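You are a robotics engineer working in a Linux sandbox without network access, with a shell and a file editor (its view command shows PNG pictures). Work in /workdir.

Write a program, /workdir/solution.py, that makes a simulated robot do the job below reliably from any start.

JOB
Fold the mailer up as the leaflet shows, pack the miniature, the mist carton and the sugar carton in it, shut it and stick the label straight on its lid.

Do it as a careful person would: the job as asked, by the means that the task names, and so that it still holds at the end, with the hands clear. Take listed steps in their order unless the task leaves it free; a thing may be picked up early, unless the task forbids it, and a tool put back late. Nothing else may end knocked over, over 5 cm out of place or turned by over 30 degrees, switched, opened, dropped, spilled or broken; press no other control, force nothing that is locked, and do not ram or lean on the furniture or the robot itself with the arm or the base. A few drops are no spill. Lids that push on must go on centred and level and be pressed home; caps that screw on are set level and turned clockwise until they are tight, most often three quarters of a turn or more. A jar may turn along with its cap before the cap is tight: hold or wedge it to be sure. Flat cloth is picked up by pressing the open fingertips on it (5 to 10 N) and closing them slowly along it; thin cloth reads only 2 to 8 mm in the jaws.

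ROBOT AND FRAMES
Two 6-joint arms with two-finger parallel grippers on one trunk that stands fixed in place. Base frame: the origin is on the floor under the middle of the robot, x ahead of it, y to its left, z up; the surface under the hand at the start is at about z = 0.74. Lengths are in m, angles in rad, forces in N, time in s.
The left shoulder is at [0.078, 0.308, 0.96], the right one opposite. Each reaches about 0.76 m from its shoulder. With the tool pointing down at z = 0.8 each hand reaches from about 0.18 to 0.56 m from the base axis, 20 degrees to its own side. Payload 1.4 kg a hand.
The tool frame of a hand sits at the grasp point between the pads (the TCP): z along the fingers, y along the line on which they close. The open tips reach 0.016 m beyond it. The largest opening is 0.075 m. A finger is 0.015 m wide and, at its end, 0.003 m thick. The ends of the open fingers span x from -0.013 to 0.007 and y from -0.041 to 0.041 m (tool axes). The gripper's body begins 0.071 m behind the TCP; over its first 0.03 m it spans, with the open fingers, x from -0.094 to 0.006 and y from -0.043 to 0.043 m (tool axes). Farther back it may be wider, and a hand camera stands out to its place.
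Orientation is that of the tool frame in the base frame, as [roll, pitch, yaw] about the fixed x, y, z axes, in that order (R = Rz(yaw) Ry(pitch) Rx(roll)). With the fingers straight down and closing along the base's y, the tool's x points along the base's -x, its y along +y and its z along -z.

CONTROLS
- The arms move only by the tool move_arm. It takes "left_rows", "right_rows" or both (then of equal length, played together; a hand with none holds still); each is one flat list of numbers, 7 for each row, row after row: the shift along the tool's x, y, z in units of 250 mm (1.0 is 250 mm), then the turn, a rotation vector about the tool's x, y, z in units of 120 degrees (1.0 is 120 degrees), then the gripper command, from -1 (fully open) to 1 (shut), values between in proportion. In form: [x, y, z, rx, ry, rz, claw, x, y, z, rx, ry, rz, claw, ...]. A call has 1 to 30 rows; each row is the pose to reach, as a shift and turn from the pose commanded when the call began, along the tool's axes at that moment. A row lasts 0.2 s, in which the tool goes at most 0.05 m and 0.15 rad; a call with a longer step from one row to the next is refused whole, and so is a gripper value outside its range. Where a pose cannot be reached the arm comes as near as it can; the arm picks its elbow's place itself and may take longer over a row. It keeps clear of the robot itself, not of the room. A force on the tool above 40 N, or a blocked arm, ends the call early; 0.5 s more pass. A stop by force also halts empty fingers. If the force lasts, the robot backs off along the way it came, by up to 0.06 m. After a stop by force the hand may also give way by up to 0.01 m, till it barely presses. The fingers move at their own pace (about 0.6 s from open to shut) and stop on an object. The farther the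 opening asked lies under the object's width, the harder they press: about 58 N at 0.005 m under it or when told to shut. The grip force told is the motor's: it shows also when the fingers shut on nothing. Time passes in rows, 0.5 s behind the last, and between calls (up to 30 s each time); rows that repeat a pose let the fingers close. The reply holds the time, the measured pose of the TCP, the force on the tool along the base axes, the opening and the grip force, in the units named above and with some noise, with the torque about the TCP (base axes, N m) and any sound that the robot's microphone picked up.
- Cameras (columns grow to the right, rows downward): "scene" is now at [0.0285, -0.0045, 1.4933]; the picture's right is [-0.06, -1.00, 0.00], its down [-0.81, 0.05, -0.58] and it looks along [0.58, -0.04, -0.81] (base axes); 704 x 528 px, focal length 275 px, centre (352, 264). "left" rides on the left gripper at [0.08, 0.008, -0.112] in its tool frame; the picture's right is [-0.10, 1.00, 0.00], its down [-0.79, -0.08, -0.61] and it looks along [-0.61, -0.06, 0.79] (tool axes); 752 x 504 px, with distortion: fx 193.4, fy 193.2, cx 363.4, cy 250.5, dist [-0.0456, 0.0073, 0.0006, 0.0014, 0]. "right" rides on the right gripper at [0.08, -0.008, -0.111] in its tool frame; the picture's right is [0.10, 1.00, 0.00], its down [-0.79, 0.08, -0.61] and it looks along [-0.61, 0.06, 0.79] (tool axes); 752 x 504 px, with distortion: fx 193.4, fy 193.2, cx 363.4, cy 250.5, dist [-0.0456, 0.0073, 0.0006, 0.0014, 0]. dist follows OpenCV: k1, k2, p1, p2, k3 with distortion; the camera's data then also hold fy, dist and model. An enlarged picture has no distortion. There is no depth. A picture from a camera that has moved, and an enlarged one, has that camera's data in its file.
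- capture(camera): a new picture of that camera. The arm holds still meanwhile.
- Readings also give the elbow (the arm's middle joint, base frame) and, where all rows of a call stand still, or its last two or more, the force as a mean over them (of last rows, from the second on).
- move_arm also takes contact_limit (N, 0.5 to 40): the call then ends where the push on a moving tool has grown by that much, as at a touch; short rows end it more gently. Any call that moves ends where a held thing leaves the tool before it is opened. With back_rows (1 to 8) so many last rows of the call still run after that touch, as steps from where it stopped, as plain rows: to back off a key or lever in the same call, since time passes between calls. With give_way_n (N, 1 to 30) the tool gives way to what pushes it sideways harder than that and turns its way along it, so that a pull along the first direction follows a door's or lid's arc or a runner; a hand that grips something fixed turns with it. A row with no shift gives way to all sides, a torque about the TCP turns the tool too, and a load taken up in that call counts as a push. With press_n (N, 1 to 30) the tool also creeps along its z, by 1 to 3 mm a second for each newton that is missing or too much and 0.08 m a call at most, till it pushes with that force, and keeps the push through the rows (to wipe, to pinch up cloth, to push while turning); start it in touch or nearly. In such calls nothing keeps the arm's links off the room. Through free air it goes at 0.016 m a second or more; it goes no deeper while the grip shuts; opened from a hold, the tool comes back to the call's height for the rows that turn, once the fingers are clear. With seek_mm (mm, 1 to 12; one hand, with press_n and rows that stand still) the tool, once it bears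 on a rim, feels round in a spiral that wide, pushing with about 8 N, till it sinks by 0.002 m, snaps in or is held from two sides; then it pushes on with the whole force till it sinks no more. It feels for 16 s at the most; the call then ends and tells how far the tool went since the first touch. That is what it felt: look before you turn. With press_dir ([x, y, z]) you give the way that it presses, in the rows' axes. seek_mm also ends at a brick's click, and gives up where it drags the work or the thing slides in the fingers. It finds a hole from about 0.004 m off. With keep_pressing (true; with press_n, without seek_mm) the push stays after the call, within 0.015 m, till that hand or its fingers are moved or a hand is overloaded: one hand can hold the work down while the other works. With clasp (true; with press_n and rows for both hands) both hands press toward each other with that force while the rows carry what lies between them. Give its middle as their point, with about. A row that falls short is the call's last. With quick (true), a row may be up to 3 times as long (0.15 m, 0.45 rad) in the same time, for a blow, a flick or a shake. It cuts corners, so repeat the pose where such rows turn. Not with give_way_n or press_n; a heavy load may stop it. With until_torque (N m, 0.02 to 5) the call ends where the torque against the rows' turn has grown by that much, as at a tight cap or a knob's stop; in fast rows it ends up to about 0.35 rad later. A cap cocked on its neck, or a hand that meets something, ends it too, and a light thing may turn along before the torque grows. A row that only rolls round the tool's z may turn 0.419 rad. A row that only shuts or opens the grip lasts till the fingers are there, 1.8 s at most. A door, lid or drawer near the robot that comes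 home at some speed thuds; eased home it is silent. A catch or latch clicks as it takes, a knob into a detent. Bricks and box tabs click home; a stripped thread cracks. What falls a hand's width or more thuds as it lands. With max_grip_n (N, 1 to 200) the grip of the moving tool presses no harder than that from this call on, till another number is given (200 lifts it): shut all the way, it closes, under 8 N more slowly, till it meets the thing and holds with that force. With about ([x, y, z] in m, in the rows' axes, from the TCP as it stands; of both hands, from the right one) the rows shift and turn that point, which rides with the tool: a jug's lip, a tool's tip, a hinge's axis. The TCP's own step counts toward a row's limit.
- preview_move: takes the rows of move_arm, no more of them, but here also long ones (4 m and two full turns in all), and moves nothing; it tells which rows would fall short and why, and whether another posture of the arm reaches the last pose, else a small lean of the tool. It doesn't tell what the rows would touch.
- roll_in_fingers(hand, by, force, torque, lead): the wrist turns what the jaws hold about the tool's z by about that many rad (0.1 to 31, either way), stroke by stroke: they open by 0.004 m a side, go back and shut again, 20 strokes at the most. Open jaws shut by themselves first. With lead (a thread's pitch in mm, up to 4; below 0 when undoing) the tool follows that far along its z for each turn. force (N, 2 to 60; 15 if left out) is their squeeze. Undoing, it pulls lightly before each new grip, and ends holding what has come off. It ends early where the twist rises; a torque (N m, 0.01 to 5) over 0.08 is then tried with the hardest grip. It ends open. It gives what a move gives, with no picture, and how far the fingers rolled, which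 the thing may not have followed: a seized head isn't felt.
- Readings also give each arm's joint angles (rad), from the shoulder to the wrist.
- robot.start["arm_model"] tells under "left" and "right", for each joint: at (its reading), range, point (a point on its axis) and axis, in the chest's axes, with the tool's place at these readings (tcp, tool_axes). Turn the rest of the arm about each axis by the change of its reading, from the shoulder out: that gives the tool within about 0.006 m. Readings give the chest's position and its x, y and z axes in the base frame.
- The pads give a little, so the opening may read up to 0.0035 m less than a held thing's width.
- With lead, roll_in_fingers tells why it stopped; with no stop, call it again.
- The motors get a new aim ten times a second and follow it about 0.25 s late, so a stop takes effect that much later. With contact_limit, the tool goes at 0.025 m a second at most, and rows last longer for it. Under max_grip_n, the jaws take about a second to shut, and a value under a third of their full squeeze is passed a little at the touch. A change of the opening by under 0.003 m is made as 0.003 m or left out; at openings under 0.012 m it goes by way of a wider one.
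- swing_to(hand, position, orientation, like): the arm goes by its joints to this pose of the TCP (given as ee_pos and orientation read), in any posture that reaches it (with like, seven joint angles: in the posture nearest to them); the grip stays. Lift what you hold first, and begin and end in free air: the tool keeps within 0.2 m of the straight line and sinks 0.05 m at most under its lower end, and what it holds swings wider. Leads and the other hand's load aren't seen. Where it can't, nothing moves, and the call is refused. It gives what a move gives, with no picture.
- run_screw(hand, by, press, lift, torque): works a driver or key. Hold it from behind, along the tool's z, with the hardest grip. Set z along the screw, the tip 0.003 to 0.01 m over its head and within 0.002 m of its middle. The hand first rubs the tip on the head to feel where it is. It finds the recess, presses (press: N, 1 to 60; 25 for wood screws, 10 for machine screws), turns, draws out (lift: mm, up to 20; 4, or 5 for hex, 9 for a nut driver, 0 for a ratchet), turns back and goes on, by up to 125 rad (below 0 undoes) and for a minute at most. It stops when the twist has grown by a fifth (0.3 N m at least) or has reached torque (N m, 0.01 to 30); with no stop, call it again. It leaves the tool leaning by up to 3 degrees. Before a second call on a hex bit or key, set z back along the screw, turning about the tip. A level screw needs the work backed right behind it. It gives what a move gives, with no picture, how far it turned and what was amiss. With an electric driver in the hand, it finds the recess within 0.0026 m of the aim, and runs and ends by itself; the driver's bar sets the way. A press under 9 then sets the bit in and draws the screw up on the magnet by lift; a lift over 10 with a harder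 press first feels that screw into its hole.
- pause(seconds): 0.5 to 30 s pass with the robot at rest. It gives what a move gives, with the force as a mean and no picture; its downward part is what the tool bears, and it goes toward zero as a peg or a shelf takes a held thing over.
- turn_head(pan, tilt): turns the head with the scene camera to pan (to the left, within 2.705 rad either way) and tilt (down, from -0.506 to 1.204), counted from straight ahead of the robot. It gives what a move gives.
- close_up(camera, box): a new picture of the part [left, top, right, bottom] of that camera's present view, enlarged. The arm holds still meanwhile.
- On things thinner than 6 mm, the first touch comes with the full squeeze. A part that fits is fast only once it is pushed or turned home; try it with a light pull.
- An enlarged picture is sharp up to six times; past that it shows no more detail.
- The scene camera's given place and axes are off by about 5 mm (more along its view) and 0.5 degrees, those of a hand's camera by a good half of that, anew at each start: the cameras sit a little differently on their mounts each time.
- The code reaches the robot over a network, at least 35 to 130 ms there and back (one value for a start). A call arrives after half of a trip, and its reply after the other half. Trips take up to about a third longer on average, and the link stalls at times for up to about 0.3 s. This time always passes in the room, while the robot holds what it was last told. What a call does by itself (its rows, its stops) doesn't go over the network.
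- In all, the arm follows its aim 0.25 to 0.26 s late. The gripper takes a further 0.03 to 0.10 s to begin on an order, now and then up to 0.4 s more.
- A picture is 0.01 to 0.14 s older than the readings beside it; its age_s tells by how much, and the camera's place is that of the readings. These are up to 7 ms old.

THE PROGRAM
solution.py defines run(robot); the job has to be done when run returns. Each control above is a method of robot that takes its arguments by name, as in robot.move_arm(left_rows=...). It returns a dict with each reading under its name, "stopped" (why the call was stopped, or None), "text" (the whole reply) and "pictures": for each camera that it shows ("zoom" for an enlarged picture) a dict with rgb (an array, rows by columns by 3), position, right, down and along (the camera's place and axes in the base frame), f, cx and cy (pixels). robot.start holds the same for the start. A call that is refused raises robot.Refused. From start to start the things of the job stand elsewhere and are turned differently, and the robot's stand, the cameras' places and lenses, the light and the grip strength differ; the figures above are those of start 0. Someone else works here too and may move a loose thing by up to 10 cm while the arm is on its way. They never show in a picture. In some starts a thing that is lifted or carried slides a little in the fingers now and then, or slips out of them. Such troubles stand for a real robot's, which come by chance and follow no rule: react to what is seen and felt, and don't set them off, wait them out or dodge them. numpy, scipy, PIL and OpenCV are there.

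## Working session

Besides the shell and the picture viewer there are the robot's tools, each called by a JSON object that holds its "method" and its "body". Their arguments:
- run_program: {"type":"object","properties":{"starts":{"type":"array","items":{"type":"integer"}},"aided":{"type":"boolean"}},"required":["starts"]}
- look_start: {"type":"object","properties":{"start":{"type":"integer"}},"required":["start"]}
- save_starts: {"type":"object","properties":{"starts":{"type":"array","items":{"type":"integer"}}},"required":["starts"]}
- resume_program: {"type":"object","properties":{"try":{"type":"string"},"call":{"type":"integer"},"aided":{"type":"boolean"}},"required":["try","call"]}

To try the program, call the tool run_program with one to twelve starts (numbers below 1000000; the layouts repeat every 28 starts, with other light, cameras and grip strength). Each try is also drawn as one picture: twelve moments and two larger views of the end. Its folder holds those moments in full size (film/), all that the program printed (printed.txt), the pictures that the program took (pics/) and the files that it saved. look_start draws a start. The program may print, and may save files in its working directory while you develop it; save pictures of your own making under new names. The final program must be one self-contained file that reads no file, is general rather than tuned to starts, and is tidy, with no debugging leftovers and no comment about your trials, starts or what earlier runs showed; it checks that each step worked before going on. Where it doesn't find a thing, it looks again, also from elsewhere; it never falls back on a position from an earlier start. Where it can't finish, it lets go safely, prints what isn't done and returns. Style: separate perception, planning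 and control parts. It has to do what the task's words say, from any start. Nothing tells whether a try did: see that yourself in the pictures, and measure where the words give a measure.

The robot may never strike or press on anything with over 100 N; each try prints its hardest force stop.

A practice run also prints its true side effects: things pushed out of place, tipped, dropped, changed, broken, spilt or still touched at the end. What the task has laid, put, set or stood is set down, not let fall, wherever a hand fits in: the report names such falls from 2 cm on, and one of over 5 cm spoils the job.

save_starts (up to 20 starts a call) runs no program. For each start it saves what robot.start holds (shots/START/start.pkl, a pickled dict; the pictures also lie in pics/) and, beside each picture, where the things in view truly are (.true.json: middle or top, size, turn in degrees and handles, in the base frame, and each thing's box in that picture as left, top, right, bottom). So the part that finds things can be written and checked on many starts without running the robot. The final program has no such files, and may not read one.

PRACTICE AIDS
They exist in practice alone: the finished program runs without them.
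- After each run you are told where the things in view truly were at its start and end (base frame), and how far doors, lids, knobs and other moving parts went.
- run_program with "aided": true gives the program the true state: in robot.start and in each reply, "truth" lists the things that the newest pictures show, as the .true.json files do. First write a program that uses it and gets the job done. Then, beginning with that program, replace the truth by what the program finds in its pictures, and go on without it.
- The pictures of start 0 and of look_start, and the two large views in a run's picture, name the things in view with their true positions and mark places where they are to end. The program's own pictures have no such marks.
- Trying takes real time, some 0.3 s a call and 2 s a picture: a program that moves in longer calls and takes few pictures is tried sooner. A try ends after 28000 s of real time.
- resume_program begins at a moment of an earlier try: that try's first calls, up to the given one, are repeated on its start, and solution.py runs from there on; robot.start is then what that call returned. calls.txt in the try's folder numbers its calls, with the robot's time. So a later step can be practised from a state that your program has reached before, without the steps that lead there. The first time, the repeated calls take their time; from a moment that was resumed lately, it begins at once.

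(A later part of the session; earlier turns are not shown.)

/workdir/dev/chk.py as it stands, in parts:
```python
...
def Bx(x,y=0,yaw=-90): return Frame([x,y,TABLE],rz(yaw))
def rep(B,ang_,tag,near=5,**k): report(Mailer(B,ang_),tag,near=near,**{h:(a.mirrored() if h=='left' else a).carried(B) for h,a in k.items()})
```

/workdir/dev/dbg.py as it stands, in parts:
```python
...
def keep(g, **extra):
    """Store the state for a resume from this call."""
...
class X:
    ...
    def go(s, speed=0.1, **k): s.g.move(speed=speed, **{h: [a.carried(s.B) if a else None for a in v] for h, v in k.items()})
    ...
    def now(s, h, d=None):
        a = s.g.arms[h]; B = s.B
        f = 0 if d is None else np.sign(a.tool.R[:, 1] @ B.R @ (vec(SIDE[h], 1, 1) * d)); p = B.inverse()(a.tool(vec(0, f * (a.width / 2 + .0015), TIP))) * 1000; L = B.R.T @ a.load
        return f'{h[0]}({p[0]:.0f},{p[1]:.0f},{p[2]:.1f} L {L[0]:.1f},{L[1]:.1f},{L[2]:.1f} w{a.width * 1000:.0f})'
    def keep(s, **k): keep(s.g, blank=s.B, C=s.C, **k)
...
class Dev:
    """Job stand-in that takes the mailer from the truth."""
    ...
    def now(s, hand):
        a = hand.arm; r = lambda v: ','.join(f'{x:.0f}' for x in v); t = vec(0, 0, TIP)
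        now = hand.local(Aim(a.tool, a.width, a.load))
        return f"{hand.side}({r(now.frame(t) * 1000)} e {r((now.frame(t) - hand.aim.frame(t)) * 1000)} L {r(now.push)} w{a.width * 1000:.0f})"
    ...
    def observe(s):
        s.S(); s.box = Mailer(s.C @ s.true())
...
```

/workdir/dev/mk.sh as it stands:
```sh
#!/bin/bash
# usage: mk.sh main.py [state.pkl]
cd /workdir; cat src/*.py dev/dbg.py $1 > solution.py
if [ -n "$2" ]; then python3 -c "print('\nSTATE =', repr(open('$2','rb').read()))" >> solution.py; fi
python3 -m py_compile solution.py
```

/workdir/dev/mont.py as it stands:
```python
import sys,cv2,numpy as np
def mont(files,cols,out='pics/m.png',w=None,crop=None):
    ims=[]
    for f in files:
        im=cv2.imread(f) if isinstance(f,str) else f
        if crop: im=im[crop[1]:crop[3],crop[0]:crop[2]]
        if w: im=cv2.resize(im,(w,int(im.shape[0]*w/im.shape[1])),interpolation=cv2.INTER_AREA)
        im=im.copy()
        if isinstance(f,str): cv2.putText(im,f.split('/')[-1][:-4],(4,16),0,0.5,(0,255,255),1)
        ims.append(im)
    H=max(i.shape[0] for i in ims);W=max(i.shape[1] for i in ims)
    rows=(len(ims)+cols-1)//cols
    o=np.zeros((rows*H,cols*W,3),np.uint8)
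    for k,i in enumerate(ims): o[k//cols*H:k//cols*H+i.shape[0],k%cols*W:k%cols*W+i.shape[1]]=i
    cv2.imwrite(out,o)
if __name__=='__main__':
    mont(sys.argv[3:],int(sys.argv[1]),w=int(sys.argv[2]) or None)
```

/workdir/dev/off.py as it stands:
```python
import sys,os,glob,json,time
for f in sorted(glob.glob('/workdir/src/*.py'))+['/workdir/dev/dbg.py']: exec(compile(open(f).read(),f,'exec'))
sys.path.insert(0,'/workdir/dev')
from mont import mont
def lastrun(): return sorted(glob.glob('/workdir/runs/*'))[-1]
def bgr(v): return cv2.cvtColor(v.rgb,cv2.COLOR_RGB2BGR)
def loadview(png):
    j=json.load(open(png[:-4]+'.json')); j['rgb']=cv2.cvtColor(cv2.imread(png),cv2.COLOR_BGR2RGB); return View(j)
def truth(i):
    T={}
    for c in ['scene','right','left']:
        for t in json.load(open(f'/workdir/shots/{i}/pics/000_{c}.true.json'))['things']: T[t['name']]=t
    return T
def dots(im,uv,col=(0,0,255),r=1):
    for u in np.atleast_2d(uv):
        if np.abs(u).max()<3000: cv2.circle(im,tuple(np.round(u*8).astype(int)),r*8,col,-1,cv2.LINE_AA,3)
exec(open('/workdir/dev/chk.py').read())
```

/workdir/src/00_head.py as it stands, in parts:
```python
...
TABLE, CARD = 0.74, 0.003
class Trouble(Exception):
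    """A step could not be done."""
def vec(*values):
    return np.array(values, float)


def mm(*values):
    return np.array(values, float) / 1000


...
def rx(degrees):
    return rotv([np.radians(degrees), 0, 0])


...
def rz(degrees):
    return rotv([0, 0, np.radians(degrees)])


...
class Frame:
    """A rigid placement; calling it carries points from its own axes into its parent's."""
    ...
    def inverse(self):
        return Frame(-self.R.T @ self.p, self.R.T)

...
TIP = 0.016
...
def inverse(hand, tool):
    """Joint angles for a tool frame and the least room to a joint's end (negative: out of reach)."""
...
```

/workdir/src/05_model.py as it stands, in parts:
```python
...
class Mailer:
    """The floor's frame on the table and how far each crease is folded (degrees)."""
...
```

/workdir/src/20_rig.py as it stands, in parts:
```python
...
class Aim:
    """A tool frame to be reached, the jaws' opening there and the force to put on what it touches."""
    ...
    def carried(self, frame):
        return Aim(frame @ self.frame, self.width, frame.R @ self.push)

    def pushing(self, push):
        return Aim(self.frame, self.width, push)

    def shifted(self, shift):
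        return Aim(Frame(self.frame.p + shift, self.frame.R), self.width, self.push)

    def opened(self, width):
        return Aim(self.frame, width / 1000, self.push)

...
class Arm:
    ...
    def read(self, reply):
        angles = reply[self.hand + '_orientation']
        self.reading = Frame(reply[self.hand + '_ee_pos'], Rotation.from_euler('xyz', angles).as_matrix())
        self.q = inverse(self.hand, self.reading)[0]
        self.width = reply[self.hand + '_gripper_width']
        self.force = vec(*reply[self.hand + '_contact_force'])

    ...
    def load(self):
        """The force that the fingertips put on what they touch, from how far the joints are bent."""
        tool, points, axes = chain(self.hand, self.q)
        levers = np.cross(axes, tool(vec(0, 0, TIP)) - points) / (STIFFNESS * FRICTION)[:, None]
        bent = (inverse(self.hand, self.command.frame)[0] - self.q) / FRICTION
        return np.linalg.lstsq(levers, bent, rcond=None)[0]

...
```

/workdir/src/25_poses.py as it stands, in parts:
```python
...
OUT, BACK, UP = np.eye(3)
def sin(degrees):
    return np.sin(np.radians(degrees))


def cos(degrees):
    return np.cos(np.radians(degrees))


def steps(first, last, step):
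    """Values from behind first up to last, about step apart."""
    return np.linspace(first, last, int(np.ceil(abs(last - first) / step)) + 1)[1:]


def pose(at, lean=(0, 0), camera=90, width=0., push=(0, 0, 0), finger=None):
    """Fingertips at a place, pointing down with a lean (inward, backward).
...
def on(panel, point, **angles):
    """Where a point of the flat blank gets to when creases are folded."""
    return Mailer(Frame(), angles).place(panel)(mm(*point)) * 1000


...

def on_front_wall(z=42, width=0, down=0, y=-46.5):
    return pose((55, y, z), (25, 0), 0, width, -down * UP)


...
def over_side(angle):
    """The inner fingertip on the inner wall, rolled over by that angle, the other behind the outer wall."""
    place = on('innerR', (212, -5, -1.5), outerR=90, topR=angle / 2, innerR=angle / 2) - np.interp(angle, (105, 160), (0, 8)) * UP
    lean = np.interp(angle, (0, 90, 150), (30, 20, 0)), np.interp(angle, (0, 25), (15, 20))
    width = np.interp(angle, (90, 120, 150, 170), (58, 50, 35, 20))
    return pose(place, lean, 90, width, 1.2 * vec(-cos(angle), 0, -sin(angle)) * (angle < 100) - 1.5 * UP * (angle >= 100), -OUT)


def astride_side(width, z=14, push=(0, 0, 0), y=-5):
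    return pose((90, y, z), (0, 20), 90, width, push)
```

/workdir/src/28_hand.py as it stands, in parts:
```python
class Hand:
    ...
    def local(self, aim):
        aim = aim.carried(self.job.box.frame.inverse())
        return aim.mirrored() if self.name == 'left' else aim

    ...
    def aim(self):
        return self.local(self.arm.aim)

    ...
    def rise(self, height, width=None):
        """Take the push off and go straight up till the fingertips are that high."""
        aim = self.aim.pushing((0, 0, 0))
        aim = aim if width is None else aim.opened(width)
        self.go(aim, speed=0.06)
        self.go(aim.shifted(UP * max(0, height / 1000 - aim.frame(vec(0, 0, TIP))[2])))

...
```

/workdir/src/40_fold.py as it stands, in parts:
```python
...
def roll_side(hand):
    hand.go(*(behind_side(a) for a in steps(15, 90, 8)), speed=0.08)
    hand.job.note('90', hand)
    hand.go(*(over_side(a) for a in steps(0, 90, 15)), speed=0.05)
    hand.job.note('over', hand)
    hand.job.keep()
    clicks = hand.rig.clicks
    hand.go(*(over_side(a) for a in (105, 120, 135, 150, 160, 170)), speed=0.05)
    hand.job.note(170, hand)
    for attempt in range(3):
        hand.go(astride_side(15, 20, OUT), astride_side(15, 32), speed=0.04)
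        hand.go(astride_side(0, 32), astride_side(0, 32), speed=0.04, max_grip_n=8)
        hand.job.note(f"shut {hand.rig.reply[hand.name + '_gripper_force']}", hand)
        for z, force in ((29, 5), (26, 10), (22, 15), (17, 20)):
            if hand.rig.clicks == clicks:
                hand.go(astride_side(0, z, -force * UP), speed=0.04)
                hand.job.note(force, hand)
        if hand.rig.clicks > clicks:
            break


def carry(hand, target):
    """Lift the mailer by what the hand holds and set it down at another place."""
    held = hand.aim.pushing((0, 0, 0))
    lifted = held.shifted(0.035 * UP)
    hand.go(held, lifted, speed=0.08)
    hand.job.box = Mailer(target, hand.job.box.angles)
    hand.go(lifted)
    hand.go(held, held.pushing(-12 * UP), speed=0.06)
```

```bash
cd /workdir; cat > dev/f6.py <<'E'

def run(robot):
    j = Dev(robot); L, R = j.L, j.R; hand = R
    S = lambda: ' '.join(w for w in j.S().split() if w.startswith(('riw','rwt','row')))
    def note(t): print(j.rig.robot.n, t, j.now(hand), S(), j.rig.reply['right_gripper_force'], j.rig.reply['right_gripper_width'])
    hand.go(*(over_side(a) for a in (105, 120, 135, 150, 160, 170)), speed=0.05)
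    hand.go(astride_side(18, 25), astride_side(18, 48), speed=0.04); note('astride'); j.keep()
    for w in (9.5, 8.7, 8.0, 7.3):
        hand.go(astride_side(w, 48), astride_side(w, 48), speed=0.04); note(f'shut {w}')
        for z, f in ((44, 4), (38, 8), (32, 12), (26, 16), (20, 20)):
            hand.go(astride_side(w, z, -f * UP), speed=0.04); note(f)
            if j.rig.clicks or hand.local(Aim(hand.arm.tool, 0)).frame(vec(0, 0, TIP))[2] < 0.012: break
        if j.rig.clicks: break
        hand.go(astride_side(w, 20), astride_side(18, 20), astride_side(18, 48), speed=0.04)
    hand.go(astride_side(w, 20), astride_side(18, 20), astride_side(18, 48), speed=0.04); note('free'); j.keep()
E
dev/mk.sh dev/f6.py runs/049_start5/state453.pkl
```

```text
(no output)
```

{"method": "resume_program", "body": {"try": "049_start5", "call": 453, "aided": true}}

```text
start 5: the program ran to its end; ended at 494 s after 91 calls; force stops 0; side effects: gs box left side is still touched; gs box left inner is still touched; picture: runs/051_start5/film.png
truly, at the start (base frame, m): mailer middle [0.425, -0.045, 0.741], turned -96.0 degrees; miniature middle [0.374, 0.265, 0.75], turned -5.0 degrees; mailer inside top [0.429, -0.046, 0.743], turned -96.0 degrees; mist carton middle [0.59, 0.196, 0.748], turned -11.0 degrees; sugar carton middle [0.428, 0.373, 0.748], turned 153.0 degrees; label middle [0.407, -0.37, 0.815], turned -101.0 degrees; label feeder middle [0.456, -0.38, 0.777], turned -101.0 degrees; mailer right inner wall middle [0.405, -0.244, 0.741], turned to -0.0 degrees (shut 90.0, open 0.0); mailer right wall top middle [0.409, -0.208, 0.741], turned to -0.0 degrees (shut 90.0, open 0.0); mailer right front ear middle [0.336, -0.147,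 0.741], turned to -0.0 degrees (shut 90.0, open 0.0); mailer right outer wall middle [0.412, -0.172, 0.741], turned to -0.0 degrees (shut 90.0, open 0.0); mailer right back ear middle [0.492, -0.163, 0.741], turned to 0.0 degrees (shut 90.0, open 0.0)
truly, at the end (base frame, m): mailer middle [0.392, 0.09, 0.742], turned -90.0 degrees; miniature middle [0.374, 0.265, 0.75], turned -5.0 degrees; mailer inside top [0.396, 0.09, 0.743], turned -90.0 degrees; mist carton middle [0.59, 0.196, 0.748], turned -11.0 degrees; sugar carton middle [0.428, 0.373, 0.748], turned 153.0 degrees; mailer right wall top middle [0.393, -0.001, 0.809], turned to 80.5 degrees (shut 90.0, open 0.0); mailer left front ear middle [0.365, 0.18, 0.774], turned to 89.5 degrees (shut 90.0, open 0.0); mailer left inner wall middle [0.392, 0.176, 0.777], turned to 98.5 degrees (shut 90.0, open 0.0); mailer left outer wall middle [0.392, 0.183, 0.775], turned to 90.0 degrees (shut 90.0, open 0.0); mailer left wall top middle [0.392, 0.179, 0.809], turned to 81.9 degrees (shut 90.0, open 0.0); mailer right inner wall middle [0.393, 0.003, 0.777], turned to 98.8 degrees (shut 90.0, open 0.0); mailer right outer wall middle [0.393, -0.004, 0.775], turned to 89.6 degrees (shut 90.0, open 0.0); mailer right front ear middle [0.366, -0.001, 0.774], turned to 89.5 degrees (shut 90.0, open 0.0); mailer right back ear middle [0.42, 0.0, 0.774], turned to 89.5 degrees (shut 90.0, open 0.0); mailer left back ear middle [0.419, 0.18, 0.774], turned to 89.5 degrees (shut 90.0, open 0.0); mailer right lid wing middle [0.46, -0.016, 0.848], turned to 1.2 degrees (shut 90.0, open 0.0)
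truly, parts that move: mailer right inner wall turns from 90 (shut) to 0 (open) degrees: -0 at the start, -0 to 110.9 on the way, 98.8 at the end; mailer right wall top turns from 90 (shut) to 0 (open) degrees: -0 at the start, -0 to 86 on the way, 80.5 at the end; mailer right front ear turns from 90 (shut) to 0 (open) degrees: -0 at the start, -0 to 90.1 on the way, 89.5 at the end; mailer right outer wall turns from 90 (shut) to 0 (open) degrees: -0 at the start, -0 to 90.4 on the way, 89.6 at the end; mailer right back ear turns from 90 (shut) to 0 (open) degrees: 0 at the start, 0 to 90.1 on the way, 89.5 at the end; mailer left front ear turns from 90 (shut) to 0 (open) degrees: 89.4 at the start, 89.4 to 89.9 on the way, 89.5 at the end; mailer left inner wall turns from 90 (shut) to 0 (open) degrees: 98.7 at the start, 97.8 to 98.7 on the way, 98.5 at the end; mailer left outer wall turns from 90 (shut) to 0 (open) degrees: 89.8 at the start, 89.7 to 90.3 on the way, 90 at the end
462 astride R(88,-7,45 e -2,-2,-3 L 1,-0,5 w18) riw=93 row=89 rwt=71 1.3 0.0177
kept 463
465 shut 9.5 R(89,-7,47 e -1,-2,-1 L 0,0,4 w12) riw=101 row=90 rwt=72 23.8 0.0119
468 4 R(89,-8,43 e -1,-3,-1 L 0,1,-5 w12) riw=101 row=90 rwt=72 23.6 0.0119
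471 8 R(89,-9,41 e -1,-4,3 L -1,2,-13 w12) riw=102 row=90 rwt=71 22.9 0.0119
474 12 R(90,-9,40 e 0,-4,8 L -1,3,-19 w12) riw=103 row=90 rwt=71 21.9 0.0116
477 16 R(92,-11,37 e 2,-6,11 L -1,3,-25 w11) riw=103 row=90 rwt=71 21.1 0.0113
480 20 R(94,-12,32 e 4,-7,12 L -2,3,-30 w11) riw=104 row=90 rwt=70 20.6 0.0113
485 shut 8.7 R(90,-4,48 e -0,1,0 L 1,-1,4 w11) riw=102 row=90 rwt=71 27.2 0.0113
488 4 R(90,-5,45 e 0,0,1 L -0,1,-5 w11) riw=103 row=90 rwt=71 21.0 0.0113
491 8 R(91,-5,43 e 1,-0,5 L -1,2,-14 w11) riw=103 row=90 rwt=70 19.7 0.0113
494 12 R(90,-6,42 e 0,-1,10 L -1,3,-20 w11) riw=104 row=90 rwt=70 19.8 0.011
497 16 R(91,-8,40 e 1,-3,14 L -2,3,-26 w11) riw=104 row=90 rwt=70 19.3 0.011
500 20 R(93,-10,34 e 3,-5,14 L -2,3,-31 w11) riw=104 row=90 rwt=70 19.0 0.011
505 shut 8.0 R(90,-3,50 e -0,2,2 L 1,-1,3 w10) riw=104 row=90 rwt=70 25.3 0.0104
508 4 R(90,-4,47 e 0,1,3 L -0,1,-6 w10) riw=105 row=90 rwt=70 24.7 0.0104
511 8 R(90,-6,45 e 0,-1,7 L -1,2,-14 w10) riw=108 row=90 rwt=69 14.9 0.0099
514 12 R(91,-6,43 e 1,-1,11 L -1,2,-20 w10) riw=108 row=90 rwt=69 14.5 0.0099
517 16 R(92,-8,40 e 2,-3,14 L -1,3,-25 w10) riw=108 row=90 rwt=69 16.4 0.0101
520 20 R(93,-10,30 e 3,-5,10 L -1,2,-28 w10) riw=108 row=90 rwt=69 17.3 0.0104
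525 shut 7.3 R(91,-4,47 e 1,1,-1 L 0,-1,4 w9) riw=111 row=90 rwt=69 23.2 0.0087
528 4 R(92,-4,44 e 2,1,0 L -0,1,-5 w9) riw=110 row=90 rwt=70 23.2 0.009
531 8 R(92,-5,43 e 2,0,5 L -1,2,-14 w9) riw=110 row=90 rwt=70 22.7 0.009
534 12 R(92,-6,41 e 2,-1,9 L -1,2,-20 w9) riw=110 row=90 rwt=70 22.8 0.009
537 16 R(94,-7,39 e 4,-2,13 L -2,3,-25 w9) riw=109 row=90 rwt=71 23.2 0.009
#540 TEXT right joints allow a turn about the tool's z of: [1.222, -2.967] / heard: click
540 20 R(95,-9,32 e 5,-4,12 L -2,3,-30 w9) riw=100 row=90 rwt=80 24.3 0.009
543 free R(92,-3,49 e 2,2,1 L 0,-1,3 w18) riw=99 row=90 rwt=80 0.0 0.018
kept 544
```

```bash
cd /workdir
python3 - <<'E'
p='src/40_fold.py'; s=open(p).read()
a=s.index("    for attempt in range(3):\n        hand.go(astride_side(15, 20"); b=s.index("def carry")
s=s[:a]+'''    for width in (7.2, 6.2, 7.8, 5):
        hand.go(astride_side(18, 25), astride_side(18, 38), astride_side(width, 38), astride_side(width, 38), speed=0.04)
        for jaws, z, force in ((width, 30, 12), (width, 20, 21), (12, 20, 21)):
            if hand.rig.clicks == clicks:
                hand.go(astride_side(jaws, z, -force * UP), speed=0.04)
                hand.job.note(force, hand)
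        hand.go(astride_side(1000 * hand.aim.width, 25), speed=0.06)
        if hand.rig.clicks > clicks:
            return
    raise Trouble('a side wall does not click home')


'''+s[b:]
open(p,'w').write(s)
E
cat >> src/25_poses.py <<'E'


def lid_turn(angle):
    """What carries a thing along with the lid from upright to an angle (90 is shut)."""
    return Mailer(Frame(), {'back': 90, 'lid': angle}).place('lid') @ Mailer(Frame(), {'back': 90}).place('lid').inverse()


def behind_wing(angle, lid, clear=0., press=1., radius=42):
    """The front fingertip on the wing's outer face; from 100 degrees on, the rear one closes in behind the lid."""
    place = on('wingR', (82.4 + radius, 163, -2 - clear), back=90, wingR=angle)
    width = min(70, 48 - place[1] + np.interp(angle, (100, 140, 170), (18, 2, -1.5))) if angle > 80 else 70
    push = press * (angle < 125) * 1.3 * vec(-sin(angle), -cos(angle), 0)
    return pose(place, (58, 0), 0, width, push, -BACK).carried(lid_turn(lid))


def on_flap(angle, lid, width=0., clear=0.):
    """The jaws round the flap's free edge."""
    grip = pose(on('flap', (15, 240 + clear, 1.5), back=90), (0, 0), 0, width)
    upright = Mailer(Frame(), {'back': 90}).place('flap').inverse()
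    return grip.carried(Mailer(Frame(), {'back': 90, 'lid': lid, 'flap': angle}).place('flap') @ upright)
E
cat > /tmp/a.py <<'E'
exec(open('/workdir/dev/off.py').read())
A=dict(front=90,back=90,lid=-26,outerL=90,topL=81,innerL=99,outerR=90,topR=81,innerR=99); A.update({k+s:90 for k in('front ear','back ear') for s in 'LR'})
hold=astride_side(0,36,-10*UP,y=-15)
for B in (Bx(0.393,0.091),Bx(0.40,0)):
  print(B.p)
  for a in (0,45,90,120,150,172):
    rep(B,{**A,'wingR':a},f'wing {a}',left=hold,right=behind_wing(a,-26))
  for a in (0,90,172):
    rep(B,{**A,'wingL':a},f'wingL {a}',right=hold,left=behind_wing(a,-26))
  for a,l in ((0,-26),(0,-10),(30,-15),(60,-26),(90,-35),(120,-40),(135,-45)):
    rep(B,{**A,'wingL':95,'wingR':95,'lid':l,'flap':a},f'flap {a} {l}',left=hold,right=on_flap(a,l))
E
python3 /tmp/a.py | sed 's/front earL:-1 outerL:-0 topL:-1 innerL:-1//; s/front earR:-1 outerR:-0 topR:-1 innerR:-1//'
```

```text
[0.393 0.091 0.74 ]
wing 0 | l room 0.84 tbl 49  | r room 0.33 tbl 60 wingR:-1 | gap 174 cmd 176
wing 45 | l room 0.84 tbl 49  | r room 0.46 tbl 74 | gap 156 cmd 157
wing 90 | l room 0.84 tbl 49  | r room 0.47 tbl 82 | gap 126 cmd 127
wing 120 | l room 0.84 tbl 49  | r room 0.48 tbl 83 | gap 105 cmd 108
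wing 150 | l room 0.84 tbl 49  | r room 0.49 tbl 82 lid:2 flap:2 wingR:2 | gap 93 cmd 97
wing 172 | l room 0.84 tbl 49  | r room 0.49 tbl 79 lid:-0 flap:-0 wingR:0 | gap 91 cmd 97
wingL 0 | r room 0.99 tbl 49  | l room -0.48(J4) tbl 60 wingL:-1 | gap 154 cmd 153
wingL 90 | r room 0.99 tbl 49  | l room -0.03(J4) tbl 82 | gap 102 cmd 101
wingL 172 | r room 0.99 tbl 49  | l room 0.13(J4) tbl 79 lid:-0 flap:-0 wingL:0 | gap 78 cmd 80
flap 0 -26 | l room 0.84 tbl 49  wingL:1 | r room -4.99(J4) tbl 195 flap:-1 | gap 40 cmd 64
flap 0 -10 | l room 0.84 tbl 49 lid:4  wingL:1 | r room -3.06(J4) tbl 208 flap:-1 | gap -7 cmd 27
flap 30 -15 | l room 0.84 tbl 49  wingL:1 | r room -0.99(J4) tbl 205 flap:-1 | gap -25 cmd -5
flap 60 -26 | l room 0.84 tbl 49  wingL:1 | r room 0.36 tbl 190 flap:-1 | gap -25 cmd -24
flap 90 -35 | l room 0.84 tbl 49  wingL:4 | r room 0.76 tbl 169 flap:-1 | gap -35 cmd -27
flap 120 -40 | l room 0.84 tbl 49 flap:0  wingL:4 | r room 0.48 tbl 116 flap:-1 | gap -10 cmd -20
flap 135 -45 | l room 0.84 tbl 49 flap:2  wingL:5 | r room 0.34 tbl 89 flap:-1 | gap 2 cmd 1
[0.4  0.   0.74]
wing 0 | l room 1.09 tbl 49  | r room -0.12(J4) tbl 60 wingR:-1 | gap 162 cmd 164
wing 45 | l room 1.09 tbl 49  | r room 0.12(J4) tbl 74 | gap 142 cmd 143
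wing 90 | l room 1.09 tbl 49  | r room 0.30 tbl 82 | gap 111 cmd 113
wing 120 | l room 1.09 tbl 49  | r room 0.39 tbl 83 | gap 91 cmd 95
wing 150 | l room 1.09 tbl 49  | r room 0.45 tbl 82 lid:2 flap:2 wingR:2 | gap 81 cmd 86
wing 172 | l room 1.09 tbl 49  | r room 0.45 tbl 79 lid:-0 flap:-0 wingR:0 | gap 83 cmd 87
wingL 0 | r room 1.09 tbl 49  | l room -0.12(J4) tbl 60 wingL:-1 | gap 162 cmd 164
wingL 90 | r room 1.09 tbl 49  | l room 0.30 tbl 82 | gap 111 cmd 113
wingL 172 | r room 1.09 tbl 49  | l room 0.45 tbl 79 lid:-0 flap:-0 wingL:0 | gap 83 cmd 87
flap 0 -26 | l room 1.09 tbl 49  wingL:1 | r room -3.66(J4) tbl 195 flap:-1 | gap 45 cmd 6
flap 0 -10 | l room 1.09 tbl 49 lid:4  wingL:1 | r room -1.71(J4) tbl 208 flap:-1 | gap 1 cmd -9
flap 30 -15 | l room 1.09 tbl 49  wingL:1 | r room 0.21 tbl 205 flap:-1 | gap -25 cmd -9
flap 60 -26 | l room 1.09 tbl 49  wingL:1 | r room 0.80 tbl 190 flap:-1 | gap -28 cmd -25
flap 90 -35 | l room 1.09 tbl 49  wingL:4 | r room 0.84 tbl 169 flap:-1 | gap -27 cmd -27
flap 120 -40 | l room 1.09 tbl 49 flap:0  wingL:4 | r room 0.57 tbl 116 flap:-1 | gap -10 cmd -25
flap 135 -45 | l room 1.09 tbl 49 flap:2  wingL:5 | r room 0.09(J4) tbl 89 flap:-1 | gap 2 cmd -1
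```

```bash
cd /workdir; python3 - <<'E'
p='src/25_poses.py'; s=open(p).read()
s=s.replace("def on_flap(angle, lid, width=0., clear=0.):","def on_flap(angle, lid, width=0., clear=0., lean=50):")
s=s.replace("grip = pose(on('flap', (15, 240 + clear, 1.5), back=90), (0, 0), 0, width)","grip = pose(on('flap', (52 + clear * sin(lean), 232 + clear * cos(lean), 1.5), back=90), (lean, 0), 0, width)")
open(p,'w').write(s)
E
cat > /tmp/a.py <<'E'
exec(open('/workdir/dev/off.py').read())
A=dict(front=90,back=90,lid=-26,outerL=90,topL=81,innerL=99,outerR=90,topR=81,innerR=99); A.update({k+s:90 for k in('front ear','back ear') for s in 'LR'})
hold=astride_side(0,36,-10*UP,y=-15)
def room(B,a): return inverse('right',a.carried(B).frame)[1]
for B in (Bx(0.393,0.091),Bx(0.40,0),Bx(0.37,0),Bx(0.40,-0.05),Bx(0.44,0),Bx(0.44,0.05)):
  print(B.p)
  for l in (-26,-10,0,10): print('  wing lid',l,[round(room(B,behind_wing(a,l)),2) for a in (0,45,90,120,172)])
  for lean in (30,45,60,75): print('  flap lean',lean,[round(room(B,on_flap(a,l,lean=lean)),2) for a,l in ((0,-26),(0,-10),(0,0),(0,15),(40,-5),(80,-20),(105,-30),(125,-35))])
B=Bx(0.40,0)
for a,l in ((0,0),(40,-5),(80,-20),(105,-30),(125,-35)):
    rep(B,{**A,'wingL':95,'wingR':95,'lid':l,'flap':a},f'flap {a} {l}',left=hold,right=on_flap(a,l))
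E
python3 /tmp/a.py | sed 's/front earL:-1 outerL:-0 topL:-1 innerL:-1//; s/np.float64//g; s/[()]//g'
```

```text
[0.393 0.091 0.74 ]
  wing lid -26 [0.33, 0.46, 0.47, 0.48, 0.49]
  wing lid -10 [0.54, 0.55, 0.58, 0.6, 0.62]
  wing lid 0 [0.6, 0.62, 0.66, 0.69, 0.71]
  wing lid 10 [0.66, 0.69, 0.74, 0.78, 0.81]
  flap lean 30 [-2.21, -0.33, 0.45, 0.91, 1.13, 0.86, 0.47, -0.02]
  flap lean 45 [-1.08, 0.48, 0.81, 1.08, 1.01, 0.73, 0.33, -0.09]
  flap lean 60 [0.18, 0.58, 0.67, 0.82, 0.88, 0.6, 0.23, -0.1]
  flap lean 75 [0.3, 0.4, 0.46, 0.57, 0.65, 0.43, 0.18, -0.04]
[0.4  0.   0.74]
  wing lid -26 [-0.12, 0.12, 0.3, 0.39, 0.45]
  wing lid -10 [0.49, 0.51, 0.52, 0.53, 0.54]
  wing lid 0 [0.53, 0.54, 0.56, 0.58, 0.6]
  wing lid 10 [0.55, 0.56, 0.6, 0.63, 0.66]
  flap lean 30 [-1.6, 0.07, 0.47, 0.92, 0.96, 0.6, 0.31, -0.24]
  flap lean 45 [-0.79, 0.37, 0.71, 0.94, 0.83, 0.52, 0.2, -0.28]
  flap lean 60 [-0.01, 0.5, 0.55, 0.65, 0.74, 0.53, 0.16, -0.24]
  flap lean 75 [0.21, 0.26, 0.3, 0.37, 0.42, 0.47, 0.15, -0.13]
[0.37 0.   0.74]
  wing lid -26 [0.13, 0.27, 0.43, 0.46, 0.46]
  wing lid -10 [0.51, 0.51, 0.52, 0.53, 0.55]
  wing lid 0 [0.53, 0.54, 0.57, 0.59, 0.61]
  wing lid 10 [0.56, 0.57, 0.61, 0.65, 0.68]
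  flap lean 30 [-0.9, 0.23, 0.55, 0.96, 0.86, 0.51, 0.25, -0.33]
  flap lean 45 [-0.26, 0.48, 0.78, 0.97, 0.73, 0.42, 0.13, -0.39]
  flap lean 60 [0.25, 0.51, 0.56, 0.67, 0.64, 0.41, 0.07, -0.35]
  flap lean 75 [0.21, 0.27, 0.31, 0.38, 0.44, 0.4, 0.06, -0.24]
[ 0.4  -0.05  0.74]
  wing lid -26 [-0.38, -0.08, 0.1, 0.19, 0.26]
  wing lid -10 [0.28, 0.41, 0.51, 0.51, 0.52]
  wing lid 0 [0.46, 0.51, 0.53, 0.54, 0.55]
  wing lid 10 [0.46, 0.51, 0.55, 0.57, 0.59]
  flap lean 30 [-1.32, 0.09, 0.45, 0.9, 0.86, 0.48, 0.23, -0.36]
  flap lean 45 [-0.68, 0.28, 0.61, 0.87, 0.77, 0.44, 0.15, -0.37]
  flap lean 60 [-0.32, 0.46, 0.51, 0.56, 0.62, 0.48, 0.15, -0.3]
  flap lean 75 [0.14, 0.22, 0.24, 0.27, 0.29, 0.32, 0.2, -0.16]
[0.44 0.   0.74]
  wing lid -26 [-0.88, -0.24, 0.03, 0.13, 0.13]
  wing lid -10 [0.29, 0.47, 0.52, 0.53, 0.54]
  wing lid 0 [0.53, 0.54, 0.55, 0.57, 0.59]
  wing lid 10 [0.55, 0.56, 0.59, 0.62, 0.64]
  flap lean 30 [-2.6, -0.51, 0.33, 0.86, 0.94, 0.73, 0.38, -0.12]
  flap lean 45 [-1.77, 0.13, 0.58, 0.92, 0.89, 0.67, 0.3, -0.15]
  flap lean 60 [-0.87, 0.49, 0.54, 0.63, 0.71, 0.69, 0.27, -0.1]
  flap lean 75 [0.2, 0.25, 0.29, 0.35, 0.39, 0.44, 0.28, 0.0]
[0.44 0.05 0.74]
  wing lid -26 [-0.77, -0.13, 0.22, 0.29, 0.09]
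  wing lid -10 [0.48, 0.52, 0.54, 0.55, 0.57]
  wing lid 0 [0.55, 0.57, 0.59, 0.62, 0.64]
  wing lid 10 [0.59, 0.61, 0.65, 0.68, 0.71]
  flap lean 30 [-2.98, -0.89, 0.28, 0.85, 1.02, 0.83, 0.46, -0.02]
  flap lean 45 [-1.98, -0.01, 0.63, 0.98, 0.97, 0.78, 0.36, -0.06]
  flap lean 60 [-0.86, 0.53, 0.59, 0.71, 0.81, 0.68, 0.3, -0.03]
  flap lean 75 [0.23, 0.31, 0.36, 0.44, 0.51, 0.54, 0.28, 0.05]
flap 0 0 | l room 1.09 tbl 49 lid:-0 flap:5  wingL:-1 | r room 0.73 tbl 182 flap:-1 | gap 65 cmd 69
flap 40 -5 | l room 1.09 tbl 49 lid:-1 flap:4  wingL:-1 | r room 0.80 tbl 162 flap:-1 | gap 68 cmd 69
flap 80 -20 | l room 1.09 tbl 49 flap:-1  wingL:1 | r room 0.52 tbl 142 flap:-1 | gap 76 cmd 72
flap 105 -30 | l room 1.09 tbl 49 flap:-0  wingL:3 | r room 0.18 tbl 126 flap:-1 wingR:0 | gap 88 cmd 77
flap 125 -35 | l room 1.09 tbl 49 flap:-1  wingL:4 | r room -0.27J4 tbl 99 flap:-1 wingR:-1 | gap 90 cmd 89
```

```bash
cd /workdir; python3 - <<'E'
p='src/25_poses.py'; s=open(p).read()
s=s[:s.index("def lid_turn")]
s+='''def behind_wing(angle, lid, clear=0., press=1.):
    """The front fingertip on the wing's outer face; from 100 degrees on, the rear one closes in behind the lid."""
    place = on('wingR', (124, 163, -2 - clear), back=90, lid=lid, wingR=angle)
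    width = min(70, 42 * sin(angle) + 2 + np.interp(angle, (100, 140, 170), (20, 3, -1.5))) if angle > 90 else 70
    push = press * (angle < 125) * 1.3 * vec(-sin(angle), -cos(angle), 0)
    return pose(place, (58, 0), 0, width, push, -BACK).tilted(-8)


def on_flap(angle, lid, width=0., clear=0., skew=0.):
    """The jaws round the flap's corner."""
    place = on('flap', (50 + 0.77 * clear, 230 + 0.64 * clear, 1.5), back=90, lid=lid, flap=angle)
    return pose(place, (50, 0), 0, width).tilted(lid + angle + skew)


def astride_fold(angle, lid, clear=0.):
    """One fingertip on the flap's outer face and one on the lid's."""
    front = on('flap', (0, 246, -1.5 - clear), back=90, lid=lid, flap=angle)
    rear = on('lid', (0, 150, -1.5 - clear), back=90, lid=lid)
    return front, rear
'''
s=s.replace('''def on_front_wall(z=42, width=0, down=0, y=-46.5):
    return pose((55, y, z), (25, 0), 0, width, -down * UP)''','''def on_front_wall(z=42, width=0, down=0, y=-46.5, lean=25):
    return pose((55, y, z), (lean, 0), 0, width, -down * UP)''')
open(p,'w').write(s)
p='src/20_rig.py'; s=open(p).read()
s=s.replace('''    def opened(self, width):''','''    def tilted(self, degrees):
        """Turned about the x axis through the fingertips."""
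        tips = self.frame(vec(0, 0, TIP))
        return self.carried(Frame(tips, rx(degrees)) @ Frame(-tips)).pushing(self.push)

    def opened(self, width):''')
open(p,'w').write(s)
E
cat >> src/40_fold.py <<'E'


def fold_wing(hand, lid):
    start = behind_wing(0, lid, 12, 0)
    hand.go(start.shifted(mm(45, 0, 40)), start)
    hand.job.note('behind', hand)
    last = 0
    for end in (45, 90, 120, 150, 172):
        hand.go(*(behind_wing(a, np.interp(a, (0, 45), (lid, -8))) for a in steps(last, end, 10)), speed=0.07)
        hand.job.note(end, hand)
        last = end
    hand.rig.robot.pause(seconds=4)
    hand.go(*(behind_wing(a, -12, 4, 0) for a in steps(172, 80, 15)), speed=0.08)
    hand.go(hand.aim.shifted(mm(50, 0, 20)))
    hand.job.note('free', hand)


def fold_flap(hand, lid):
    hand.go(on_flap(0, lid, 60, 60, -lid), on_flap(0, lid, 60, 0, -lid))
    hand.job.note('astride', hand)
    hand.go(on_flap(10, -10, 30), on_flap(10, -10), on_flap(10, -10), speed=0.06)
    hand.job.note('grip', hand)
    hand.go(*(on_flap(a, np.interp(a, (10, 105), (-10, -28))) for a in steps(10, 105, 8)), speed=0.08)
    hand.job.note('folded', hand)
    hand.rig.robot.pause(seconds=4)
    hand.go(*(on_flap(a, -22) for a in steps(105, 58, 10)), on_flap(58, -22, 40), on_flap(58, -22, 40, 60))
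    hand.job.note('free', hand)
E
cat > /tmp/a.py <<'E'
exec(open('/workdir/dev/off.py').read())
A=dict(front=90,back=90,lid=-26,outerL=90,topL=81,innerL=99,outerR=90,topR=81,innerR=99); A.update({k+s:90 for k in('front ear','back ear') for s in 'LR'})
hold=on_front_wall(down=12,lean=45)
for B in (Bx(0.393,0.09),Bx(0.40,0)):
  for a,l in ((0,-26),(45,-8),(90,-8),(120,-8),(150,-8),(172,-8)):
    rep(B,{**A,'wingR':a,'lid':l,'wingL':95},f'wing {a}',left=hold,right=behind_wing(a,l))
  for a,l,k in ((0,-26,26),(10,-10,0),(60,-20,0),(105,-28,0)):
    rep(B,{**A,'wingL':95,'wingR':95,'lid':l,'flap':a},f'flap {a} {l}',left=hold,right=on_flap(a,l,skew=k))
E
python3 /tmp/a.py
```

```text
wing 0 | l room 0.74 tbl 49 front:-1 front earL:2 outerL:1 topL:-0 innerL:-1 | r room 0.55 tbl 81 wingR:-1 | gap 187 cmd 194
wing 45 | l room 0.74 tbl 49 front:-1 front earL:2 outerL:1 topL:-0 innerL:-1 wingL:4 | r room 0.57 tbl 91 | gap 158 cmd 163
wing 90 | l room 0.74 tbl 49 front:-1 front earL:2 outerL:1 topL:-0 innerL:-1 wingL:4 | r room 0.60 tbl 93 | gap 126 cmd 133
wing 120 | l room 0.74 tbl 49 front:-1 front earL:2 outerL:1 topL:-0 innerL:-1 wingL:4 | r room 0.62 tbl 93 | gap 108 cmd 118
wing 150 | l room 0.74 tbl 49 front:-1 front earL:2 outerL:1 topL:-0 innerL:-1 wingL:4 | r room 0.64 tbl 91 lid:1 flap:1 wingR:1 | gap 101 cmd 113
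wing 172 | l room 0.74 tbl 49 front:-1 front earL:2 outerL:1 topL:-0 innerL:-1 wingL:4 | r room 0.64 tbl 89 lid:-0 flap:-0 wingR:-1 | gap 106 cmd 115
flap 0 -26 | l room 0.74 tbl 49 front:-1 front earL:2 outerL:1 topL:-0 innerL:-1 | r room 0.79 tbl 168 flap:-1 | gap 138 cmd 159
flap 10 -10 | l room 0.74 tbl 49 front:-1 front earL:2 outerL:1 topL:-0 innerL:-1 wingL:4 | r room 0.81 tbl 179 flap:-1 | gap 116 cmd 140
flap 60 -20 | l room 0.74 tbl 49 front:-1 front earL:2 outerL:1 topL:-0 innerL:-1 | r room 0.96 tbl 153 flap:-1 | gap 107 cmd 132
flap 105 -28 | l room 0.74 tbl 49 front:-1 front earL:2 outerL:1 topL:-0 innerL:-1 | r room 0.24 tbl 124 flap:-1 wingR:-1 | gap 76 cmd 90
wing 0 | l room 0.83 tbl 49 front:-1 front earL:2 outerL:1 topL:-0 innerL:-1 | r room 0.49 tbl 81 wingR:-1 | gap 187 cmd 203
wing 45 | l room 0.83 tbl 49 front:-1 front earL:2 outerL:1 topL:-0 innerL:-1 wingL:4 | r room 0.52 tbl 91 | gap 158 cmd 173
wing 90 | l room 0.83 tbl 49 front:-1 front earL:2 outerL:1 topL:-0 innerL:-1 wingL:4 | r room 0.53 tbl 93 | gap 126 cmd 143
wing 120 | l room 0.83 tbl 49 front:-1 front earL:2 outerL:1 topL:-0 innerL:-1 wingL:4 | r room 0.54 tbl 93 | gap 108 cmd 128
wing 150 | l room 0.83 tbl 49 front:-1 front earL:2 outerL:1 topL:-0 innerL:-1 wingL:4 | r room 0.55 tbl 91 lid:1 flap:1 wingR:1 | gap 101 cmd 122
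wing 172 | l room 0.83 tbl 49 front:-1 front earL:2 outerL:1 topL:-0 innerL:-1 wingL:4 | r room 0.55 tbl 89 lid:-0 flap:-0 wingR:-1 | gap 106 cmd 123
flap 0 -26 | l room 0.83 tbl 49 front:-1 front earL:2 outerL:1 topL:-0 innerL:-1 | r room 0.68 tbl 168 flap:-1 | gap 138 cmd 160
flap 10 -10 | l room 0.83 tbl 49 front:-1 front earL:2 outerL:1 topL:-0 innerL:-1 wingL:4 | r room 0.73 tbl 179 flap:-1 | gap 116 cmd 146
flap 60 -20 | l room 0.83 tbl 49 front:-1 front earL:2 outerL:1 topL:-0 innerL:-1 | r room 0.80 tbl 153 flap:-1 | gap 107 cmd 144
flap 105 -28 | l room 0.83 tbl 49 front:-1 front earL:2 outerL:1 topL:-0 innerL:-1 | r room 0.12(J4) tbl 124 flap:-1 wingR:-1 | gap 76 cmd 101
```

```bash
cd /workdir; python3 - <<'E'
p='src/25_poses.py'; s=open(p).read()
s=s.replace('''def on_front_wall(z=42, width=0, down=0, y=-46.5, lean=25):
    return pose((55, y, z), (lean, 0), 0, width, -down * UP)''','''def on_front_wall(z=42, width=0, down=0, y=-46.5):
    return pose((55, y, z), (25, 0), 0, width, -down * UP)


def on_box_front(width=0, up=0, down=0):
    return pose((45 + 0.3 * up, -46.5, 46 + up), (42, 0), 0, width, -down * UP)''')
open(p,'w').write(s)
p='src/40_fold.py'; s=open(p).read()
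s=s.replace("(10, 105)","(10, 100)").replace("steps(10, 105, 8)","steps(10, 100, 8)").replace("steps(105, 58, 10)","steps(100, 58, 10)")
s+='''

def grip_box(hand):
    hand.go(on_box_front(30, 60), on_box_front(30))
    hand.go(on_box_front(10), on_box_front(), on_box_front(), on_box_front(down=10), speed=0.06)


def release_box(hand):
    hand.go(on_box_front(), on_box_front(24), speed=0.06)
    hand.go(on_box_front(24, 60))
'''
open(p,'w').write(s)
E
cat > dev/f6.py <<'E'

def run(robot):
    j = Dev(robot); L, R = j.L, j.R
    j.observe()
    R.go(astride_side(18, 110), pose((150, -60, 130), (42, 0), 0, 30))
    carry(L, Frame([0.40, 0.0, TABLE], rz(-90))); j.observe()
    L.go(L.aim.pushing((0,0,0)), L.aim.pushing((0,0,0)).opened(20), speed=0.06); L.rise(110); L.go(pose((190, -30, 150), (50, 0), 0, 70))
    j.observe(); grip_box(R); j.note('held', R); j.observe(); j.keep()
    fold_wing(L, -26); j.keep()
    release_box(R); R.go(pose((190, -30, 150), (50, 0), 0, 70))
    L.go(pose((150, -70, 130), (42, 0), 0, 30)); j.observe(); grip_box(L); j.note('held', L); j.observe()
    lid = j.rig.robot.truth['lid']['now']
    fold_wing(R, lid); j.keep()
    lid = j.rig.robot.truth['lid']['now']
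    fold_flap(R, lid); j.keep()
E
dev/mk.sh dev/f6.py runs/051_start5/state544.pkl
```

```text
(no output)
```

{"method": "resume_program", "body": {"try": "051_start5", "call": 544, "aided": true}}

```text
start 5: the program ran to its end; ended at 590 s after 106 calls; force stops 0; side effects: gs box front is still touched; picture: runs/052_start5/film.png
truly, at the start (base frame, m): mailer middle [0.425, -0.045, 0.741], turned -96.0 degrees; miniature middle [0.374, 0.265, 0.75], turned -5.0 degrees; mailer inside top [0.429, -0.046, 0.743], turned -96.0 degrees; mist carton middle [0.59, 0.196, 0.748], turned -11.0 degrees; sugar carton middle [0.428, 0.373, 0.748], turned 153.0 degrees; label middle [0.407, -0.37, 0.815], turned -101.0 degrees; label feeder middle [0.456, -0.38, 0.777], turned -101.0 degrees; mailer right inner wall middle [0.405, -0.244, 0.741], turned to -0.0 degrees (shut 90.0, open 0.0); mailer right wall top middle [0.409, -0.208, 0.741], turned to -0.0 degrees (shut 90.0, open 0.0); mailer right front ear middle [0.336, -0.147, 0.741], turned to -0.0 degrees (shut 90.0, open 0.0); mailer right outer wall middle [0.412, -0.172, 0.741], turned to -0.0 degrees (shut 90.0, open 0.0); mailer right back ear middle [0.492, -0.163, 0.741], turned to 0.0 degrees (shut 90.0, open 0.0)
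truly, at the end (base frame, m): mailer middle [0.392, 0.014, 0.741], turned -90.0 degrees; miniature middle [0.374, 0.265, 0.75], turned -5.0 degrees; mailer inside top [0.396, 0.014, 0.743], turned -90.0 degrees; mist carton middle [0.59, 0.196, 0.748], turned -11.0 degrees; sugar carton middle [0.428, 0.373, 0.748], turned 153.0 degrees; label middle [0.407, -0.37, 0.815], turned -101.0 degrees; mailer left front ear middle [0.366, 0.104, 0.773], turned to 89.4 degrees (shut 90.0, open 0.0); mailer left inner wall middle [0.392, 0.1, 0.777], turned to 97.8 degrees (shut 90.0, open 0.0); mailer left wall top middle [0.392, 0.104, 0.809], turned to 81.5 degrees (shut 90.0, open 0.0); mailer left outer wall middle [0.392, 0.107, 0.775], turned to 89.7 degrees (shut 90.0, open 0.0); mailer front wall middle [0.346, 0.014, 0.775], turned to 90.8 degrees (shut 90.0, open 0.0); mailer right lid wing middle [0.432, -0.063, 0.858], turned to 102.6 degrees (shut 90.0, open 0.0); mailer left lid wing middle [0.432, 0.091, 0.858], turned to 100.5 degrees (shut 90.0, open 0.0); mailer back wall middle [0.439, 0.014, 0.775], turned to 89.4 degrees (shut 90.0, open 0.0); mailer tuck flap middle [0.453, 0.014, 0.917], turned to 55.3 degrees (shut 90.0, open 0.0); mailer lid middle [0.455, 0.014, 0.851], turned to -19.7 degrees (shut 90.0, open 0.0)
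truly, parts that move: mailer right inner wall turns from 90 (shut) to 0 (open) degrees: -0 at the start, -0 to 110.9 on the way, 98.8 at the end; mailer right wall top turns from 90 (shut) to 0 (open) degrees: -0 at the start, -0 to 86 on the way, 80.5 at the end; mailer right front ear turns from 90 (shut) to 0 (open) degrees: -0 at the start, -0 to 90.1 on the way, 89.4 at the end; mailer right outer wall turns from 90 (shut) to 0 (open) degrees: -0 at the start, -0 to 90.4 on the way, 89.7 at the end; mailer right back ear turns from 90 (shut) to 0 (open) degrees: 0 at the start, 0 to 90.1 on the way, 89.4 at the end; mailer left front ear turns from 90 (shut) to 0 (open) degrees: 89.4 at the start, 89.4 to 89.9 on the way, 89.4 at the end; mailer left inner wall turns from 90 (shut) to 0 (open) degrees: 98.7 at the start, 97.8 to 98.7 on the way, 97.8 at the end; mailer left outer wall turns from 90 (shut) to 0 (open) degrees: 89.8 at the start, 89.6 to 90.3 on the way, 89.7 at the end
90 rwt=80 |box 0,-0,1 -0 t0
#575 45 L(116,65,116 e 2,2,-5 L -2,-1,-0 w70) bw=91 fw=91 liw=98 llw=37 low=90 lwt=82 rbe=89 rfe=89 riw=99 row=90 rwt=80 |box 0,-1,2 1 t1
#578 90 L(86,46,120 e -0,-3,-3 L -2,0,-1 w70) fw=90 l=-19 liw=98 llw=91 low=90 lwt=82 rbe=89 rfe=89 riw=99 row=90 rwt=80 |box 0,-1,2 1 t0
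#581 120 L(69,46,120 e 4,3,-3 L -3,1,-2 w50) fw=90 l=-19 liw=98 llw=113 low=90 lwt=82 rbe=89 rfe=89 riw=99 row=90 rwt=80 |box 0,-0,1 -0 t0
#584 150 L(55,45,115 e 7,2,-6 L -2,-0,-1 w25) fw=90 l=-12 liw=98 llw=145 lwt=82 rbe=89 rfe=89 riw=99 row=90 rwt=80 |box 1,1,2 -0 t0
#587 172 L(52,51,114 e 11,3,-5 L -4,0,-3 w7) fw=90 l=-10 liw=98 llw=172 lwt=82 rbe=89 rfe=89 riw=99 row=90 rwt=80 |box 1,1,1 -0 t0
#593 free L(146,53,141 e -1,-1,-5 L 2,-0,1 w70) bw=91 fw=90 l=-18 llw=101 lwt=82 rbe=89 rfe=89 riw=99 row=90 rwt=80 |box 1,1,2 -0 t0
kept 594
#607 held L(48,-52,38 e 3,-6,-8 L -1,0,-11 w2) bw=91 fw=90 l=-19 lfe=89 liw=98 llw=100 low=90 lwt=82 rfe=89 riw=99 |box -1,-4,1 1 t0
#611 behind R(126,112,110 e 2,-1,-0 L -2,0,-1 w70) bw=91 fw=91 l=-19 lfe=89 liw=98 llw=100 low=90 lwt=82 rbe=89 rwt=80 |box 0,0,1 -0 t0
#614 45 R(117,64,119 e 3,1,-2 L -2,-0,0 w70) bw=91 fw=91 lfe=89 liw=98 llw=100 low=90 lwt=82 rbe=89 rlw=37 row=90 rwt=80 |box 0,0,2 -0 t1
#617 90 R(87,48,124 e 1,-1,0 L -2,0,-0 w70) fw=91 l=-17 lfe=89 liw=98 llw=100 low=90 lwt=82 rbe=89 riw=99 rlw=87 rwt=80 |box 0,0,1 -0 t0
#620 120 R(69,47,124 e 5,4,1 L -4,1,-1 w50) fw=91 l=-19 lfe=89 liw=98 low=90 lwt=82 rbe=89 riw=99 rlw=110 rwt=80 |box 0,0,2 -0 t0
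#623 150 R(57,47,119 e 9,3,-1 L -4,1,-1 w22) fw=91 l=-12 lfe=89 liw=98 llw=100 low=90 lwt=82 rbe=89 rlw=146 rwt=80 |box 0,0,1 -0 t0
#630 172 R(49,51,118 e 7,3,-1 L -4,0,-2 w7) fw=91 l=-10 lfe=89 liw=98 llw=100 low=90 lwt=82 rbe=89 rlw=172 rwt=80 |box -2,0,1 -0 t0
#636 free R(147,54,143 e 0,-0,-2 L 1,0,1 w70) bw=91 fw=91 l=-18 lfe=89 liw=98 llw=100 low=90 lwt=82 rbe=89 rlw=103 rwt=80 |box -3,0,1 -0 t0
kept 637
#639 astride R(49,80,179 e -1,-2,-0 L -0,0,-1 w60) bw=91 fw=91 l=-18 lfe=89 liw=98 llw=100 low=90 lwt=82 rlw=103 rwt=80 |box -3,0,1 -0 t0
#642 grip R(50,61,182 e 0,-1,-1 L -1,0,-1 w2) bw=90 fw=91 l=-10 lfe=89 liw=98 llw=100 low=90 lwt=82 rlw=103 rwt=80 tf=10 |box -3,0,2 -0 t0
#645 folded R(51,62,156 e 1,-2,-0 L 0,-0,0 w2) bw=88 fw=91 l=-24 lfe=89 liw=98 llw=100 low=90 lwt=82 rlw=103 rwt=80 tf=97 |box -3,0,1 -0 t0
#649 free R(97,41,203 e 1,-1,-2 L 2,-2,2 w40) bw=89 fw=91 l=-20 lfe=89 liw=98 llw=100 low=90 lwt=82 rlw=103 rwt=80 tf=55 |box -3,0,1 -0 t0
kept 650
```

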